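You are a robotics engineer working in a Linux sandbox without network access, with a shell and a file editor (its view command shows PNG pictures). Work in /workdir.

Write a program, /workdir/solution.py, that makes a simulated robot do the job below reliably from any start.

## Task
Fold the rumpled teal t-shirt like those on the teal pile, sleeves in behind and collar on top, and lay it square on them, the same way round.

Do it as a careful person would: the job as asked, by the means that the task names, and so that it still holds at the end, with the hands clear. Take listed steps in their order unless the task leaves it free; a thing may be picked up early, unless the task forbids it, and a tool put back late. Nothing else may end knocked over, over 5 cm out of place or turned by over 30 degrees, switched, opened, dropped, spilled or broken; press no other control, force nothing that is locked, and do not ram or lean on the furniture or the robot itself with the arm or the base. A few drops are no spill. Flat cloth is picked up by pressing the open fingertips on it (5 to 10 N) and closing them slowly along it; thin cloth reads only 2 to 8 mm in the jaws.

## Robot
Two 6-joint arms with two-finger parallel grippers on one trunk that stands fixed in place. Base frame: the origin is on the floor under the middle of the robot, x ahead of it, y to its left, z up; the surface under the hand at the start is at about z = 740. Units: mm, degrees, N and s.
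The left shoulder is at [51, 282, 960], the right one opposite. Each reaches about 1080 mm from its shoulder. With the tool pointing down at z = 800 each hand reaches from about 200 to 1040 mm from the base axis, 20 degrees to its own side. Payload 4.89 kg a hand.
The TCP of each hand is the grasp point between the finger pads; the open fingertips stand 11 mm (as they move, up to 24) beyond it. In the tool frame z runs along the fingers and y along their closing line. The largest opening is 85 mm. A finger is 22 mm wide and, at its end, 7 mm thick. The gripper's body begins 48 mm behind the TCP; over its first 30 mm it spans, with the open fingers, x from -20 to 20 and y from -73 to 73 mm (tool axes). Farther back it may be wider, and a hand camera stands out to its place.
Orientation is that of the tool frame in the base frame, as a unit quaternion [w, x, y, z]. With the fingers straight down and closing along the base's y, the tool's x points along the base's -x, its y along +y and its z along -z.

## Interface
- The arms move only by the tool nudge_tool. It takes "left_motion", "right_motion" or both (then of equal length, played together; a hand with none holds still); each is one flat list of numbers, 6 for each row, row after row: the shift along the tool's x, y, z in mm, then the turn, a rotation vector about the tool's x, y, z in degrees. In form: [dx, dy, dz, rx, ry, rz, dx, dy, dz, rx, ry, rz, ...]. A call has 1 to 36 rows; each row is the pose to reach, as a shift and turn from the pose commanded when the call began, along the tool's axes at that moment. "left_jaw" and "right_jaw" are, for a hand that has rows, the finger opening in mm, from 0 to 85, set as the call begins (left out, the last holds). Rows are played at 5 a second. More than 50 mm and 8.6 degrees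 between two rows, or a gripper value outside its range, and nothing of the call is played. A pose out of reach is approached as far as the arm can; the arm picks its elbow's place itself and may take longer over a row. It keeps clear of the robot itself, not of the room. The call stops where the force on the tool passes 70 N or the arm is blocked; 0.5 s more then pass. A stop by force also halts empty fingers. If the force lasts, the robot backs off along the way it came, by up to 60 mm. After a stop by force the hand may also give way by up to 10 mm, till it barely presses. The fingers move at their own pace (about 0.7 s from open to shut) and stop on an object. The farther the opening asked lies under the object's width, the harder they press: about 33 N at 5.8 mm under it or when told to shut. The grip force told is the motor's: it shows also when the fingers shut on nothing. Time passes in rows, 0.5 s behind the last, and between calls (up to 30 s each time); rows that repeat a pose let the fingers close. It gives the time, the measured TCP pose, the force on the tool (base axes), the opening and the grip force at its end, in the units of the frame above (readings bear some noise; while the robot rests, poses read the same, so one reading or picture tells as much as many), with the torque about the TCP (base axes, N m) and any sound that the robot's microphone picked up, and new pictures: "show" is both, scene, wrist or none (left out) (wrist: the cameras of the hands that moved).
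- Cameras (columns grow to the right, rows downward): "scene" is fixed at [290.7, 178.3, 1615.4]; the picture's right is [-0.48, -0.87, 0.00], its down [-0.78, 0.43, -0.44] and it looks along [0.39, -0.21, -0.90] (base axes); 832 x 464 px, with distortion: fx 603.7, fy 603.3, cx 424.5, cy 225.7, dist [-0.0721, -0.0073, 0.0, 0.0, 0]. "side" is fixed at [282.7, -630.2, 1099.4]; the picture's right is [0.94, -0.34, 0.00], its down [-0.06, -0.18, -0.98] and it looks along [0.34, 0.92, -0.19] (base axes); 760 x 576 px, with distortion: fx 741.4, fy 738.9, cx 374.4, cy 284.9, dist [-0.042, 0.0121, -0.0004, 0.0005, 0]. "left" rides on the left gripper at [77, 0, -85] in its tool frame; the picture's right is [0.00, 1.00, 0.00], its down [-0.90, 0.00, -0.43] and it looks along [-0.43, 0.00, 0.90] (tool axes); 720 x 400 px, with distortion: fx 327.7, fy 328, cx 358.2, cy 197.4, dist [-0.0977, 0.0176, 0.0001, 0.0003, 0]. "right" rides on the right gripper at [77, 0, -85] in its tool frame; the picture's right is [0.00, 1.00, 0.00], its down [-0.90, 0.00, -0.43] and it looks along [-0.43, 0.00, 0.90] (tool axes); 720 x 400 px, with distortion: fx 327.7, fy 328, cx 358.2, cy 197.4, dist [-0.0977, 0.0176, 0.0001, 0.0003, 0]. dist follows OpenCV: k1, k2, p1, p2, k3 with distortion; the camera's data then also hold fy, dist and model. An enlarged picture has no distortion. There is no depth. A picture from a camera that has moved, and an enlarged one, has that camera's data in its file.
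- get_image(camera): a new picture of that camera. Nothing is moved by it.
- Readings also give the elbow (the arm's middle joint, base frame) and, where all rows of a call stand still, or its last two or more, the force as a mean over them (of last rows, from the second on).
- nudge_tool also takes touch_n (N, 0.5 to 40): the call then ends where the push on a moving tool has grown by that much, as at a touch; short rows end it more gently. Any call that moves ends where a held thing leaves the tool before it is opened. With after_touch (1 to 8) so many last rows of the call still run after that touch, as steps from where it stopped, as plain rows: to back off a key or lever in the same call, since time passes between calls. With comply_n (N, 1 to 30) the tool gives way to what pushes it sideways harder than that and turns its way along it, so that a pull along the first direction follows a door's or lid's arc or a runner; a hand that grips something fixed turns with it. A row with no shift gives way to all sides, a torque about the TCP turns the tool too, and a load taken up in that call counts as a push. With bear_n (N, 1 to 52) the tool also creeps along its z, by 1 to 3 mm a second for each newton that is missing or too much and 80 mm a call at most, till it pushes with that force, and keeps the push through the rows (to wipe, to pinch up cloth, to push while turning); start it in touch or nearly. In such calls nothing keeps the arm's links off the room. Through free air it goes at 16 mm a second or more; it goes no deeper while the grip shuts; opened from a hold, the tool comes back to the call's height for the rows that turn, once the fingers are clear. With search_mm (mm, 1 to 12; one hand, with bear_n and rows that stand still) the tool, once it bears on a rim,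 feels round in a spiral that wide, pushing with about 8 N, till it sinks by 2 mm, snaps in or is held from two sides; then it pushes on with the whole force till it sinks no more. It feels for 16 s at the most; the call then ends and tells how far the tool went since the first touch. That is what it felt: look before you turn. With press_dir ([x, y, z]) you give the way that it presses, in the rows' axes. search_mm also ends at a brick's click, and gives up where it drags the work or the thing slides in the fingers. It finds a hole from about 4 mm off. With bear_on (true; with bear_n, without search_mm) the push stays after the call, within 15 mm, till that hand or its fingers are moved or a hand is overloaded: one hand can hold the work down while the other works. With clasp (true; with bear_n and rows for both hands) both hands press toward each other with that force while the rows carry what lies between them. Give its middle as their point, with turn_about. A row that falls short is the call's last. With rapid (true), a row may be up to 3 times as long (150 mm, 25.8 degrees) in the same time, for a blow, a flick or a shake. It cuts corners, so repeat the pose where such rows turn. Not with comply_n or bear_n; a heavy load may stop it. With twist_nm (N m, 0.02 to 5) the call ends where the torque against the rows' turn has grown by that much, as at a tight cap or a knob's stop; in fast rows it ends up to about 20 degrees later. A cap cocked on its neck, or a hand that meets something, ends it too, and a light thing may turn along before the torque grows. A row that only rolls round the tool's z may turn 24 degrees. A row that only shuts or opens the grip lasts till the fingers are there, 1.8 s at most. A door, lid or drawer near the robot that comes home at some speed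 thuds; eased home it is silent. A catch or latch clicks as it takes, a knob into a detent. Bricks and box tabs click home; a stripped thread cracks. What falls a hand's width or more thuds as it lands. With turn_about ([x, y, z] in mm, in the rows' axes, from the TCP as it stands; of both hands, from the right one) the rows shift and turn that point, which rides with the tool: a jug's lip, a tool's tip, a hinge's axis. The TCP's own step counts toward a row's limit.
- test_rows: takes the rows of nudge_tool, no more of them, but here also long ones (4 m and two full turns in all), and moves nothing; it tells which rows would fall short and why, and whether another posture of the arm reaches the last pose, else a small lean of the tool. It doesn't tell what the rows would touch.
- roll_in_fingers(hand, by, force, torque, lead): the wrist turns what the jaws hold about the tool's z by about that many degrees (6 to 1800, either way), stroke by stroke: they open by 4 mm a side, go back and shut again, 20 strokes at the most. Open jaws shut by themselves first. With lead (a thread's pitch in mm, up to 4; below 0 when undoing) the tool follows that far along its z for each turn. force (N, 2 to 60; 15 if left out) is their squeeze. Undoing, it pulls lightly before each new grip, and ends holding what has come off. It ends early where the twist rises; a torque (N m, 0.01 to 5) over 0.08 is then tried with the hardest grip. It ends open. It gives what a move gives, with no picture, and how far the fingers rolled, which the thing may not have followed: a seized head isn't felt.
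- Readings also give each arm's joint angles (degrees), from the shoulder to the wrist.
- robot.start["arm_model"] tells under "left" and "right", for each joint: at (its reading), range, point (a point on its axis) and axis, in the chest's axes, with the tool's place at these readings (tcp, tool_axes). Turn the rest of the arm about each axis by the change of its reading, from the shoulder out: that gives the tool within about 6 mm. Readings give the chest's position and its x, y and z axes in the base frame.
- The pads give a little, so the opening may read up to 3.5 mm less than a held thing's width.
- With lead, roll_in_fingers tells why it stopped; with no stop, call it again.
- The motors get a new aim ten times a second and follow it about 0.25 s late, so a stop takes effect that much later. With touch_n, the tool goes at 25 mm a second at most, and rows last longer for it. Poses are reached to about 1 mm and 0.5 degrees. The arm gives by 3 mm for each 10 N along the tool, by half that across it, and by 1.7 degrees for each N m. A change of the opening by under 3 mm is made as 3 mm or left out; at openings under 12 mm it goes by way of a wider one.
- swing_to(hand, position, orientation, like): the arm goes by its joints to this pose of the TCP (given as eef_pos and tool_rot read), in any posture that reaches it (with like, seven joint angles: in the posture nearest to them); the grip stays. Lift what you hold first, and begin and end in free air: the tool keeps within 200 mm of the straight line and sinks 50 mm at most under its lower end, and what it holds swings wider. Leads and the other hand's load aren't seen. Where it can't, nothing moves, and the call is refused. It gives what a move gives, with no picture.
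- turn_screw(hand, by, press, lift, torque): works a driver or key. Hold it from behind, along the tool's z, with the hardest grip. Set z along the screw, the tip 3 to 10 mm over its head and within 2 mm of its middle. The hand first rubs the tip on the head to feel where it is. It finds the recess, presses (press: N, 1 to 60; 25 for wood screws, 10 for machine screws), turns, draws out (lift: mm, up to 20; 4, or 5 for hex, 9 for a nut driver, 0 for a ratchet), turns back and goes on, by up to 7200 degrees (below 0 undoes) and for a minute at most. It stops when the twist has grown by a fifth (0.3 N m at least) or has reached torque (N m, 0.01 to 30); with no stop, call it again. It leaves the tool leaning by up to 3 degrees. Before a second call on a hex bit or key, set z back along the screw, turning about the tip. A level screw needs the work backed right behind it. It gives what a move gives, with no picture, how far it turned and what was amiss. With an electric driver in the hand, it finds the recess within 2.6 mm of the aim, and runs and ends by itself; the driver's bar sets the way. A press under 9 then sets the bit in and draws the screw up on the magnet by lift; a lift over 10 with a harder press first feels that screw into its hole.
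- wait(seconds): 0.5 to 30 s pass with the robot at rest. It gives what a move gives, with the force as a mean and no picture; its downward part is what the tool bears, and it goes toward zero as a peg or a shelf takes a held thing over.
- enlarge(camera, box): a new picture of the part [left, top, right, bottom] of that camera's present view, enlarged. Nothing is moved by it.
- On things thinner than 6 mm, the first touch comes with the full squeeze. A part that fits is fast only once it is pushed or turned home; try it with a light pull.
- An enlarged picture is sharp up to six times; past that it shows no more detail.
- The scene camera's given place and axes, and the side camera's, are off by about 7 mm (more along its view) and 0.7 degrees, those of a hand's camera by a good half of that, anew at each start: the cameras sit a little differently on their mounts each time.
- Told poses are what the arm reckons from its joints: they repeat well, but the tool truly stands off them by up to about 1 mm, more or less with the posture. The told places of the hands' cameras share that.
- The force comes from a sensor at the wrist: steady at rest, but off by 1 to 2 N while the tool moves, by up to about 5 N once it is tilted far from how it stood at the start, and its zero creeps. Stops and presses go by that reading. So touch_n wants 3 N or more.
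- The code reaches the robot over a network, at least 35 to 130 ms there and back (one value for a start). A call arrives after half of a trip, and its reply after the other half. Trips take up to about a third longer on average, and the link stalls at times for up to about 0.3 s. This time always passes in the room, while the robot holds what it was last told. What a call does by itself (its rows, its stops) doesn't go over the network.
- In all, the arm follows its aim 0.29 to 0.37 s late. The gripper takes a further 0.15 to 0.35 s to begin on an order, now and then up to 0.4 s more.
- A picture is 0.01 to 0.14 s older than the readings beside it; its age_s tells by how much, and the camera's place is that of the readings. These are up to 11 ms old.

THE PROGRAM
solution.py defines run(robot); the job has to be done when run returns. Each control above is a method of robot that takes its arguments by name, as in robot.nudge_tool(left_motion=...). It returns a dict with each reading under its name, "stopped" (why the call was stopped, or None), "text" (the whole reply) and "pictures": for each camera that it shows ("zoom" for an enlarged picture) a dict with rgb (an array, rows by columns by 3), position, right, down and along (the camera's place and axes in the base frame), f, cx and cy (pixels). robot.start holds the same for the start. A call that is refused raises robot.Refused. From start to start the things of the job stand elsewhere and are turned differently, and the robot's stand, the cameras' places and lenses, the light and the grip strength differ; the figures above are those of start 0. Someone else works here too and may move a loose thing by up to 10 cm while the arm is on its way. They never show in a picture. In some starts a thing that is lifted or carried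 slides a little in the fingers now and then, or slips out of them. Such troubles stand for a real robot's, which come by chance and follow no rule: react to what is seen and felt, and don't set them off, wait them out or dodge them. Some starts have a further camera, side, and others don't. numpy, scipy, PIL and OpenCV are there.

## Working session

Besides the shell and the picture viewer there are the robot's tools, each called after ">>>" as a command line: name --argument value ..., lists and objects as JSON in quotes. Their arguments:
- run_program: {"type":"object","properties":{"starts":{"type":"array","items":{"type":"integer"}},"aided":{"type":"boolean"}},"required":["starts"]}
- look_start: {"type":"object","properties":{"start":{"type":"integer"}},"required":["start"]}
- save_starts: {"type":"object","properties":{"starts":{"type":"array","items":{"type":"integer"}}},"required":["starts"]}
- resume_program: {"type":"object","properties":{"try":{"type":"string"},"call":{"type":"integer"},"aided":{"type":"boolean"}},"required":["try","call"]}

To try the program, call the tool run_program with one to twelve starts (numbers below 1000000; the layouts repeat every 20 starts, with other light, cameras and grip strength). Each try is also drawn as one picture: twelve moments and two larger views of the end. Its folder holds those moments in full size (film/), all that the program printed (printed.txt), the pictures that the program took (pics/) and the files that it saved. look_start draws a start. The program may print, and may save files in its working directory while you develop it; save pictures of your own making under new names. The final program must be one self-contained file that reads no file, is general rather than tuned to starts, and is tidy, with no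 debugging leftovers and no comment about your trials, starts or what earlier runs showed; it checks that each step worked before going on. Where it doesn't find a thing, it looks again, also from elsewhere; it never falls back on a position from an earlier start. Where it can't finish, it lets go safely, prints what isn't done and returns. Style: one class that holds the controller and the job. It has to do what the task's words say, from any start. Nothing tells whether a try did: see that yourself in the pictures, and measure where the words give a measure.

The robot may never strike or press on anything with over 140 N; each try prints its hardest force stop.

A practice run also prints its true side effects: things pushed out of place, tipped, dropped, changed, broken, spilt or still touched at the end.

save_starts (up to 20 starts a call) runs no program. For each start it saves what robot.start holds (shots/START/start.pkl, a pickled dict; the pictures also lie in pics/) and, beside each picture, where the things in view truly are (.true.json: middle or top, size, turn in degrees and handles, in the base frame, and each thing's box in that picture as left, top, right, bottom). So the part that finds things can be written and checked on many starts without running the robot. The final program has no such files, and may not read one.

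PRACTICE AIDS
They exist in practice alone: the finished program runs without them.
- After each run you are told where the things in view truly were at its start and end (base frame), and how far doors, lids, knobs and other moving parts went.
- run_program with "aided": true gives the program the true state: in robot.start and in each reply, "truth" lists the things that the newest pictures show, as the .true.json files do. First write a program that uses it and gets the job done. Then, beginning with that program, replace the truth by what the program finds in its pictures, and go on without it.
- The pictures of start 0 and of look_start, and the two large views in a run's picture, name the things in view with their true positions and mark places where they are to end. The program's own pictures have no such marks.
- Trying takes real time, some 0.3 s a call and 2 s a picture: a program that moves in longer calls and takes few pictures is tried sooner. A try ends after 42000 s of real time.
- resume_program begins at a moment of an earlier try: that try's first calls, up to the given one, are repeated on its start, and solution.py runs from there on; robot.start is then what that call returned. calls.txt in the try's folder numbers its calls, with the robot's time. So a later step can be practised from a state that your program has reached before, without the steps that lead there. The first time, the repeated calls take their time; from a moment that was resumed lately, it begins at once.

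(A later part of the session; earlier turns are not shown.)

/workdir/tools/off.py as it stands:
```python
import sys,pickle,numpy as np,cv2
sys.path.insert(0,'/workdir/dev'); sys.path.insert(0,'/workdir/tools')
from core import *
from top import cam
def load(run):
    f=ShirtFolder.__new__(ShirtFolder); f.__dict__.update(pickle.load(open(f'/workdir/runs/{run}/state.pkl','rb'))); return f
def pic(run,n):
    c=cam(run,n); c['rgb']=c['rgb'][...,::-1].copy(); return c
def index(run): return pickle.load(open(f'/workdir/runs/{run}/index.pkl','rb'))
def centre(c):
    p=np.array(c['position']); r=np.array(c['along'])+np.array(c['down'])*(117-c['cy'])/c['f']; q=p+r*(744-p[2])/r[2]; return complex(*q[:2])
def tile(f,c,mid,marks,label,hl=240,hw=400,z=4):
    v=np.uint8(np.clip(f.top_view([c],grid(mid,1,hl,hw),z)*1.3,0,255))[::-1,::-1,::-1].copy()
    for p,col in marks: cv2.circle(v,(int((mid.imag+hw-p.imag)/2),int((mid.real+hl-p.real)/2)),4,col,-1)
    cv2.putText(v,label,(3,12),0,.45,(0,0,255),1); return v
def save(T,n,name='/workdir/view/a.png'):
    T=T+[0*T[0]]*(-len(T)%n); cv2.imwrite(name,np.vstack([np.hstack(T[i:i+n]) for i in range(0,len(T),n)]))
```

```bash
cd /workdir; cat dev/mock.py; ls runs | tail -30; cat tools/finals.py tools/colours2.py
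```

```text
"""Kinematic stand-in with a flat-picture renderer: catches program errors, reach and clearance trouble."""
import sys,pickle,json,numpy as np,cv2
from scipy.spatial.transform import Rotation as Rot
H=('left','right'); BASE={'left':np.array([60.,420,960]),'right':np.array([60.,-420,960])}; SG={'left':-1,'right':1}
PILES={k:(650+386j,1) for k in (0,5,7,8,9,18,19)}
PILES.update({2:(450+386j,1),4:(550+386j,1),10:(800+386j,1),14:(800+436j,1),15:(800+436j,1),16:(700+436j,1),17:(750+436j,1),13:(750+486j,1),6:(700+536j,1),3:(750+586j,1),11:(750+586j,1),1:(600+736j,1),12:(850-250j,np.exp(-.25j*np.pi))})
def links(h,p,R):
    z=R[:,2]; W=p-242*z; d=W-BASE[h]; r=np.hypot(d[0],d[1])
    psi=np.arctan2(d[1],d[0])-SG[h]*np.arcsin(min(1,134/r)); n=np.array([-np.sin(psi),np.cos(psi),0]); u=np.array([np.cos(psi),np.sin(psi),0])
    a5=np.cross(z,n); a5/=np.linalg.norm(a5); W2=W-100*a5; W1=W2-SG[h]*134*n; v=W1-BASE[h]; D=np.linalg.norm(v)
    al=np.arctan2(v[2],v@u)+np.arccos(np.clip((425**2+D*D-392**2)/(2*425*D),-1,1)); E=BASE[h]+425*(np.cos(al)*u+np.array([0,0,np.sin(al)]))
    i=SG[h]*138*n; cam=p+R@[77,0,-85]
    roll=np.degrees(np.arctan2(a5@R[:,1],-a5@R[:,0]))
    return dict(reach=D,roll=roll,caps=[(BASE[h]+i,E+i,55),(E+i,E,55),(E,W1,45),(W1-SG[h]*15*n,W2,46),(W2,W,46),(W+0*z,p-75*z,45),(p-63*z-45*R[:,1],p-63*z+45*R[:,1],20),(p-100*z,cam,22),(p-48*z,p+15*z,10)])
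def pts(L): return np.array([np.r_[a+(b-a)*t,r] for a,b,r in L['caps'] for t in np.linspace(0,1,7)])
TEAL=(55,105,103)
SHIRT=np.array([0+246j,430+240j,400+285j,545+345j,625+238j,685+80j,668+40j]); SHIRT=np.r_[SHIRT,np.conj(SHIRT[::-1])]
class Mock:
    Refused=ValueError; verbose=True
    def __init__(s,k):
        s.k=k; s.start=pickle.load(open(f'/workdir/shots/{k}/start.pkl','rb')); s.d={a:b for a,b in s.start.items() if a!='pictures'}; s.d['t']=0
        s.P,s.E=PILES[k]; s.slid=0; s.on=None; s.scene=s.start['pictures']['scene']; s.drawn=None; s.warn={}; s.stage=''; s.pics=[]
        T=[t for t in json.load(open(f'/workdir/shots/{k}/pics/000_scene.true.json'))['things'] if t['name']=='teal t-shirt'][0]
        c=complex(*T['centre'][:2]); s.draw([c+np.exp(1j*np.arange(9)*.7)*np.array([130,100,140,110,150,100,140,120,135])],(c+20*s.E,s.E))
        s.cmd={h:s.pose(h) for h in H}
    def px(s,p): q=(np.asarray(p)-s.P)/s.E; return np.stack([(q.imag+1500)/2,(q.real+900)/2],-1)
    def poly(s,p,c): cv2.fillPoly(s.tex,[np.int32(np.round(s.px(p)*16))],c,cv2.LINE_AA,4)
    def rect(s,o,e,a0,a1,b0,b1,c): s.poly(o+e*np.array([a0+1j*b0,a1+1j*b0,a1+1j*b1,a0+1j*b1]),c)
    def stamp(s,o,e):
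        W=(205,205,195)
        for b in np.linspace(-86,86,16): s.rect(o,e,-10,10,b-3,b+3,W)
        for b in np.linspace(-66,66,16): s.rect(o,e,-38,-32,b-2,b+2,W)
        s.rect(o,e,25,105,-22,22,W); s.rect(o,e,29,101,-18,18,TEAL); s.rect(o,e,45,85,-3,3,(200,180,60))
    def draw(s,polys,stamp=None):
        s.drawn=(polys,stamp)
        s.tex=np.full((900,1100,3),30,np.uint8); R=lambda *a:s.rect(s.P,s.E,*a)
        R(-250,900,-1290,700,(170,165,155)); R(-190,-30,-1000,-745,(170,140,30)); R(0,110,-1020,-835,(150,60,40)); R(230,420,-1250,-830,(90,90,90))
        for p in polys: s.poly(p,TEAL)
        if stamp: s.stamp(*stamp)
        s.low=s.tex; s.tex=np.zeros_like(s.low)
        Q=s.P+1j*s.E*s.slid; s.poly(Q+s.E*np.array([-178+141j,154+141j,178+80j,164,178-80j,154-141j,-178-141j]),TEAL); s.stamp(Q-(s.on or 85)*s.E,s.E); s.top=s.tex
    def pose(s,h):
        q=s.d[h+'_tool_rot']; return np.array(s.d[h+'_eef_pos'],float),Rot.from_quat([*q[1:],q[0]]).as_matrix()
    def picture(s,h):
        if h=='scene': c={k:np.array(v) for k,v in s.scene.items() if k in('position','right','down','along','f','fy','cx','cy')}; c['dist']=[0]*5; v,u=np.mgrid[:464,:832]
        else: p,R=s.pose(h); c=dict(position=p+R@[77,0,-85],right=R@[0,1,0],down=R@[-.903,0,-.43],along=R@[-.43,0,.903],f=328.,fy=328.,cx=358.,cy=197.,dist=[0,0,0,0,0]); v,u=np.mgrid[:400,:720]
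        ray=((u-c['cx'])/c['f'])[...,None]*c['right']+((v-c['cy'])/c['f'])[...,None]*c['down']+c['along']; out=[]
        for z,tex in ((742,s.low),(777,s.top)):
            t=(z-c['position'][2])/np.minimum(ray[...,2],-1e-3); q=np.float32(s.px(c['position'][0]+t*ray[...,0]+1j*(c['position'][1]+t*ray[...,1])))
            out.append(cv2.remap(tex,q[...,0],q[...,1],cv2.INTER_LINEAR))
        c['rgb']=np.where(out[1][...,1:2]>60,out[1],out[0]); s.pics.append(c); return c
    def note(s,what,v):
        key=(s.stage,what)
        if round(float(v))>s.warn.get(key,(0,))[0]: s.warn[key]=(round(float(v)),)+tuple(int(x) for h in H for x in s.now[h][0]-[s.P.real,s.P.imag,740]) if s.verbose else (round(float(v)),)
    def check(s,poses):
        Q={}; s.now=poses
        for h in H:
            L=links(h,*poses[h]); Q[h]=q=pts(L)
            if L['reach']>812: s.note(h+' reach',L['reach']-812)
            if L['reach']<200: s.note(h+' near',200-L['reach'])
            if abs(L['roll'])>172: s.note(h+' roll',abs(L['roll']))
            loc=(q[:,0]+1j*q[:,1]-s.P)/s.E
            for nm,v in (('wall',(loc.imag+q[:,3]+29*(np.arange(len(q))//7==3)).max()-234),('backwall',(loc.real+q[:,3]).max()-465),('table',(745-q[:-7,2]+q[:-7,3])[loc.real[:-7]>-280].max(initial=-1)),
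                 *[(nm,(q[:,3]+15-np.hypot(np.maximum(abs(loc-c)-r,0),np.maximum(q[:,2]-740-z,0))).max()) for nm,c,r,z in(('orange',80-856j,17,102),('spray',80-986j,22,130),('blower',-981j,28,130))],
                 ('stand',(q[:,3]+15-np.linalg.norm(np.maximum([234-loc.real,loc.imag+840,q[:,2]-1006],0),axis=0)).max())):
                if v>0: s.note(h+' '+nm,v)
        up=15*(np.arange(63)<7); D=np.linalg.norm(Q['left'][:,None,:3]-Q['right'][None,:,:3],axis=2)-(Q['left'][:,3]+up)[:,None]-(Q['right'][:,3]+up)[None]; g=D.min()
        if g<45: i,j=np.unravel_index(D.argmin(),D.shape); s.note('arms%d-%d'%(i//7,j//7),45-g)
    def nudge_tool(s,**k):
        rows={h:np.reshape(k[h+'_motion'],(-1,6)) for h in H if h+'_motion' in k}; n=len(next(iter(rows.values()))); assert 1<=n<=36 and all(len(r)==n for r in rows.values())
        m=3 if k.get('rapid') else 1; cur=dict(s.cmd); s.d['stopped']=None
        for i in range(n):
            for h,r in rows.items():
                p0,R0=s.cmd[h]; p=p0+R0@r[i,:3]; R=R0@Rot.from_rotvec(r[i,3:],degrees=True).as_matrix()
                if np.linalg.norm(p-cur[h][0])>50*m or np.degrees(Rot.from_matrix(cur[h][1].T@R).magnitude())>8.6*m: s.note('ROW TOO LONG',np.degrees(Rot.from_matrix(cur[h][1].T@R).magnitude()))
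                cur[h]=(p,R)
                if k.get('touch_n')==4:
                    q=(complex(*p[:2])-s.P)/s.E; z=803 if abs(q.real)<180 and abs(q.imag)<140 else 764
                    if p[2]<z: p[2]=z; s.d['stopped']='touch'
            s.check(cur)
            for h in rows:
                p=cur[h][0]; q=(complex(*p[:2])-s.P)/s.E-1j*s.slid
                if s.d[h+'_grip_width']>84 and p[2]<775 and abs(q.real)<100 and s.stage=='slide':
                    if 0<q.imag<165: s.slid-=165-q.imag
                    if -155<q.imag<0: s.slid+=155+q.imag
            if s.d['stopped']: break
        s.cmd=cur; s.d['t']+=n*.2+.65
        for h in rows:
            p,R=cur[h]; q=Rot.from_matrix(R).as_quat(); s.d[h+'_eef_pos']=p.round(1).tolist(); s.d[h+'_tool_rot']=[q[3],*q[:3]]
            s.d[h+'_contact_force']=[0,0,8 if p[2]<(815 if s.stage=='frompile' else 770) else 0]
            if h+'_jaw' in k:
                if k[h+'_jaw']==0: s.d['t']+=1.6/len(rows)
                s.d[h+'_grip_width']=max(k[h+'_jaw'],getattr(s,'thick',7))
        line=cur['left'][0]-cur['right'][0]; sp=np.linalg.norm(line)
        if getattr(s,'taut',None) and min(cur[h][0][2] for h in H)>1000:
            T=max(sp-s.taut,0)*.2*line/sp; s.d['left_contact_force']=(-T).tolist(); s.d['right_contact_force']=T.tolist()
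        if s.stage=='slide': s.draw(*s.drawn)
        return dict(s.d,pictures={h:s.picture(h) for h in rows} if k.get('show') else {})
    def before_picture(s): pass
    def get_image(s,camera): s.before_picture(); return {'pictures':{camera:s.picture(camera)}}
011_start107
011_start108
011_start110
011_start113
011_start114
011_start117
012_start120
012_start121
012_start122
012_start123
012_start124
012_start125
012_start126
012_start127
012_start128
012_start130
012_start133
012_start137
013_start140
013_start141
013_start142
013_start143
013_start144
013_start145
013_start146
013_start147
013_start148
013_start150
013_start154
013_start156
import sys,re,glob,numpy as np
def C(s): return complex(s.strip('()'))
for d in sorted(sum((glob.glob('/workdir/runs/'+a) for a in sys.argv[1:]),[])):
    T=None; on=False; H=None
    for l in open(d+'/log.txt'):
        m=re.match(r'\[(\d+)\|(\d+)\|([\d.]+)\]\s*(.*)',l)
        if not m: continue
        t=m[4]; w=t.split()
        loc=lambda q,z=0:'%d,%d'%(lambda v:(round(v.real),round(v.imag)))((complex(*q[:2])-P)/E)+(',%d'%(q[2]-778) if z else '')
        if w[0]=='TRUTH':
            T=eval(t[t.index('{'):])
            if on and H and H[0][2]>1200 and T['centre'][2]>900:
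                print(d[23:],'  hang L',loc(H[0],1),'R',loc(H[1],1),'hem',*[loc(q,1) for q in T['own_corners'][:2]],'sl',*[loc(q,1) for q in T['own_corners'][2:]],'neck',loc(T['neck'],1),'mid',loc(T['centre'],1),'cor',*[loc(q,1) for q in T['corners']]); on=False
        elif w[:2]==['pile','seen']: P,E=(C(w[2]),np.exp(1j*np.radians(float(w[3]))))
        elif t.startswith('STORY w'): on=True
        elif t.startswith('half fold'): hf=w[5:]
        elif ' L[' in t: H=[eval(x) for x in re.findall(r'[LR](\[[^]]*\])',t)]
        elif w[0] in('OFFSET','LAY'): print(d[23:],w[0][0],w[1] if w[0]=='LAY' else '',' '.join(loc(q) for q in T['corners']),'neck',loc(T['neck']),'hem',*[loc(q) for q in T['own_corners'][:2]],'sl',*[loc(q) for q in T['own_corners'][2:]],'top',T.get('top_z'),*hf[:2])
import glob,cv2,numpy as np,sys
T=[];Cp=[]
for d in sorted(glob.glob('runs/0*')):
    for h in ('left','right','scene'):
        f=sorted(glob.glob(f'{d}/v*_{h}.jpg'))
        if not f: continue
        te=[];ca=[]
        for n in f[:1]+f[5:40:4]:
            im=cv2.imread(n)[...,::-1]; im=im if h=='scene' else im[:234]
            v=cv2.GaussianBlur(im,(0,0),.7).astype(float)+4; r,g,b=np.moveaxis(v,2,0)
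            m=cv2.erode(np.uint8((g>1.15*r)&(b>1.2*r)&(g>20)),np.ones((5,5)))>0
            te.append(v[m])
        v=np.concatenate(te); r,g,b=v.T; q=b/g; med=np.median(q); a=v[q<med+.1]; c=v[(q>med+.16)&(q<med+.4)]
        ix=lambda v:v[:,1]**2/v[:,0]/v[:,2]
        T.append((d[5:],h,*np.percentile(ix(a),(.5,2,50)),med,np.percentile(a[:,1]/a[:,0],1)))
        if len(c)>1500: Cp.append((d[5:],h,*np.percentile(ix(c),(50,90,99)),np.median(c[:,2]/c[:,1]),np.median(c[:,1]/c[:,0]),med))
T.sort(key=lambda x:x[4]); Cp.sort(key=lambda x:-x[2])
for x in T[:10]+T[-2:]: print('teal',x[0],x[1],*['%.2f'%y for y in x[2:]])
for x in Cp[:10]+Cp[-2:]: print('cap',x[0],x[1],*['%.2f'%y for y in x[2:]])
print(len(T),len(Cp),'cap b/g',np.percentile([x[5] for x in Cp],(0,5,50,100)),'scene b/g',np.percentile([x[5] for x in T if x[1]=='scene'],(0,5,50,95,100)))
```

```bash
cd /workdir; cat tools/ends.py; python3 tools/ends.py 013; python3 tools/insp.py '013_*'; grep -h "half fold at" runs/01[123]*/log.txt | cut -c1-140 | tail -40
```

```text
"""ends.py batch [ids] : top views of the pile at each inspection"""
import sys,glob,re
sys.path.insert(0,'/workdir/tools')
from off import *
def inspections(run):
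    pile=None; out=[]; truth=None
    for l in open(f'/workdir/runs/{run}/log.txt'):
        m=re.match(r'\[(\d+)\|(\d+)\|([\d.]+)\]\s*(.*)',l)
        if not m: continue
        w=m[4].split()
        if w[0]=='TRUTH': truth=eval(m[4][m[4].index('{'):])
        if w[:2]==['pile','seen']: pile=(complex(w[2].strip('()')),turn(float(w[3])))
        if w[0]=='OFFSET': out.append((int(m[1]),pile,m[4],truth))
    return out
def view(f,run,n):
    c=pic(run,n); c['rgb']=c['rgb'][:FINGER_ROW]; r=np.array(c['right']); e=f.eye_error*unit(1j*complex(*r[:2])); c['position']=np.array(c['position'])-[e.real,e.imag,0]; return c
if __name__=='__main__':
  T=[]
  for d in sorted(glob.glob(f'/workdir/runs/{sys.argv[1]}_*')):
    run=d.split('/')[-1]; f=load(run)
    if len(sys.argv)>2 and run[9:] not in sys.argv[2:]: continue
    for n,(P,E),t,truth in inspections(run):
        v=f.top_view([view(f,run,n)],grid(P,E,250,210),f.pile_top+18)
        v=np.uint8(np.clip(v*1.5,0,255))[::-1,::-1,::-1].copy(); k=1.1; v=cv2.resize(v,None,fx=2*k,fy=2*k,interpolation=cv2.INTER_CUBIC)
        cv2.rectangle(v,(int((210-141)*k),int((250-178)*k)),(int((210+141)*k),int((250+178)*k)),(0,0,255),1)
        if truth:
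            for q in truth['corners']: z=(complex(*q[:2])-P)/E; cv2.circle(v,(int((210-z.imag)*k),int((250-z.real)*k)),3,(0,255,255),-1)
        cv2.putText(v,run[9:]+' '+t[7:60],(3,14),0,.5,(0,0,255),1); T.append(v)
  save(T,4)
013_start140 far near fold collar  112/ 6  139/ 8  176/16  157/14 sc 0.97 tilt  1.0 let  -73  -3 crease 0.043 0.121 174 138
013_start141 far near fold collar  116/28  146/ 4  160/ 2  176/14 sc 0.92 tilt -1.5 let  -43  -9 crease 0.037 0.117 178 141
013_start143 far near fold collar  130/ 8  138/ 4  182/32  150/18 sc 0.90 tilt  4.5 let  -65   8 crease 0.035 0.118 176 139
013_start144 far near fold collar  121/ 8  141/10  180/ 6  162/16 sc 0.95 tilt -2.5 let  -70   3 crease 0.030 0.103 180 142
013_start145 far near fold collar  120/10  150/ 8  153/20  175/14 sc 0.88 tilt  2.5 let  -53  -9 crease 0.035 0.090 178 141
013_start146 far near fold collar  130/12  144/ 2  188/ 8  154/20 sc 0.90 tilt  5.0 let  -61  -7 crease 0.038 0.105 180 144
013_start147 far near fold collar  130/10  138/ 8  156/ 2  175/12 sc 0.95 tilt  0.5 let  -59   3 crease 0.030 0.085 177 140
013_start148 far near fold collar  127/10  135/ 6  172/14  161/16 sc 0.89 tilt  2.0 let  -65   8 crease 0.039 0.097 179 141
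013_start150 far near fold collar  133/ 6  130/10  188/12  144/23 sc 0.92 tilt  2.0 let  -49   8 crease 0.030 0.091 176 139
013_start154 far near fold collar  140/10  144/ 4  168/10  166/29 sc 0.93 tilt -0.5 let  -33  -3 crease 0.026 0.085 182 144
013_start156 far near fold collar  117/24  153/ 8  181/24  153/14 sc 0.76 tilt 11.5 let  -71 -12 crease 0.043 0.121 177 140
[100|5055|152.6]    half fold at (649-60j) 147 length 352 pile 358 short 0
[104|4987|176.0]    half fold at (640+142j) 95 length 364 pile 360 short 25
[98|4853|150.0]    half fold at (531-25j) 96 length 358 pile 358 short 0
[108|5440|177.7]    half fold at (746+77j) 100 length 354 pile 366 short 20
[146|7388|219.4]    half fold at (702-17j) 75 length 352 pile 356 short 0
[101|5048|151.4]    half fold at (637-77j) 148 length 370 pile 360 short 0
[122|5764|174.0]    half fold at (745+67j) 98 length 374 pile 358 short 15
[106|5172|165.3]    half fold at (733+78j) 98 length 342 pile 356 short 15
[109|5007|160.3]    half fold at (679-56j) 148 length 350 pile 362 short 20
[107|5416|178.2]    half fold at (730+72j) 92 length 369 pile 362 short 20
[104|6938|164.0]    half fold at (688+17j) 75 length 358 pile 362 short 0 collar 258
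[113|6658|176.9]    half fold at (596+181j) 87 length 341 pile 350 short 5 collar 225
[101|6464|149.6]    half fold at (567-8j) 76 length 362 pile 354 short 0 collar 261
[115|6450|174.9]    half fold at (687+20j) 81 length 351 pile 358 short 5 collar 242
[104|6800|151.7]    half fold at (656-32j) 55 length 377 pile 366 short 0 collar 259
[127|10042|205.0]    half fold at (701+19j) 76 length 354 pile 362 short 0 collar 260
[112|6465|175.8]    half fold at (711+21j) 78 length 337 pile 354 short 10 collar 238
[107|6716|166.4]    half fold at (714+22j) 78 length 343 pile 358 short 0 collar 256
[105|6521|153.9]    half fold at (701+23j) 78 length 374 pile 360 short 0 collar 262
[113|7015|179.3]    half fold at (722+5j) 78 length 375 pile 358 short 0 collar 256
[105|6473|157.4]    half fold at (728+14j) 75 length 345 pile 356 short 5 collar 238
[103|5718|168.7]    half fold at (715+16j) 75 length 361 pile 348 short 0 collar 255
[115|5567|184.1]    half fold at (600+177j) 86 length 341 pile 356 short 5 collar 226
[115|5487|183.1]    half fold at (708+66j) 79 length 339 pile 352 short 0 collar 233
[103|5962|162.4]    half fold at (659-30j) 56 length 364 pile 360 short 0 collar 254
[103|5694|170.2]    half fold at (695+14j) 76 length 354 pile 356 short 0 collar 255
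[116|5917|192.5]    half fold at (709+22j) 76 length 372 pile 360 short 5 collar 244
[108|6223|168.5]    half fold at (700-6j) 77 length 345 pile 354 short 0 collar 254
[104|5331|162.1]    half fold at (698+23j) 76 length 367 pile 358 short 0 collar 259
[107|5654|166.5]    half fold at (710-7j) 80 length 374 pile 352 short 0 collar 233
[163|7548|250.7]    half fold at (711+18j) 76 length 373 pile 364 short 0 collar 239
[106|5278|159.0]    half fold at (731+12j) 77 length 366 pile 354 short 0 collar 251
```

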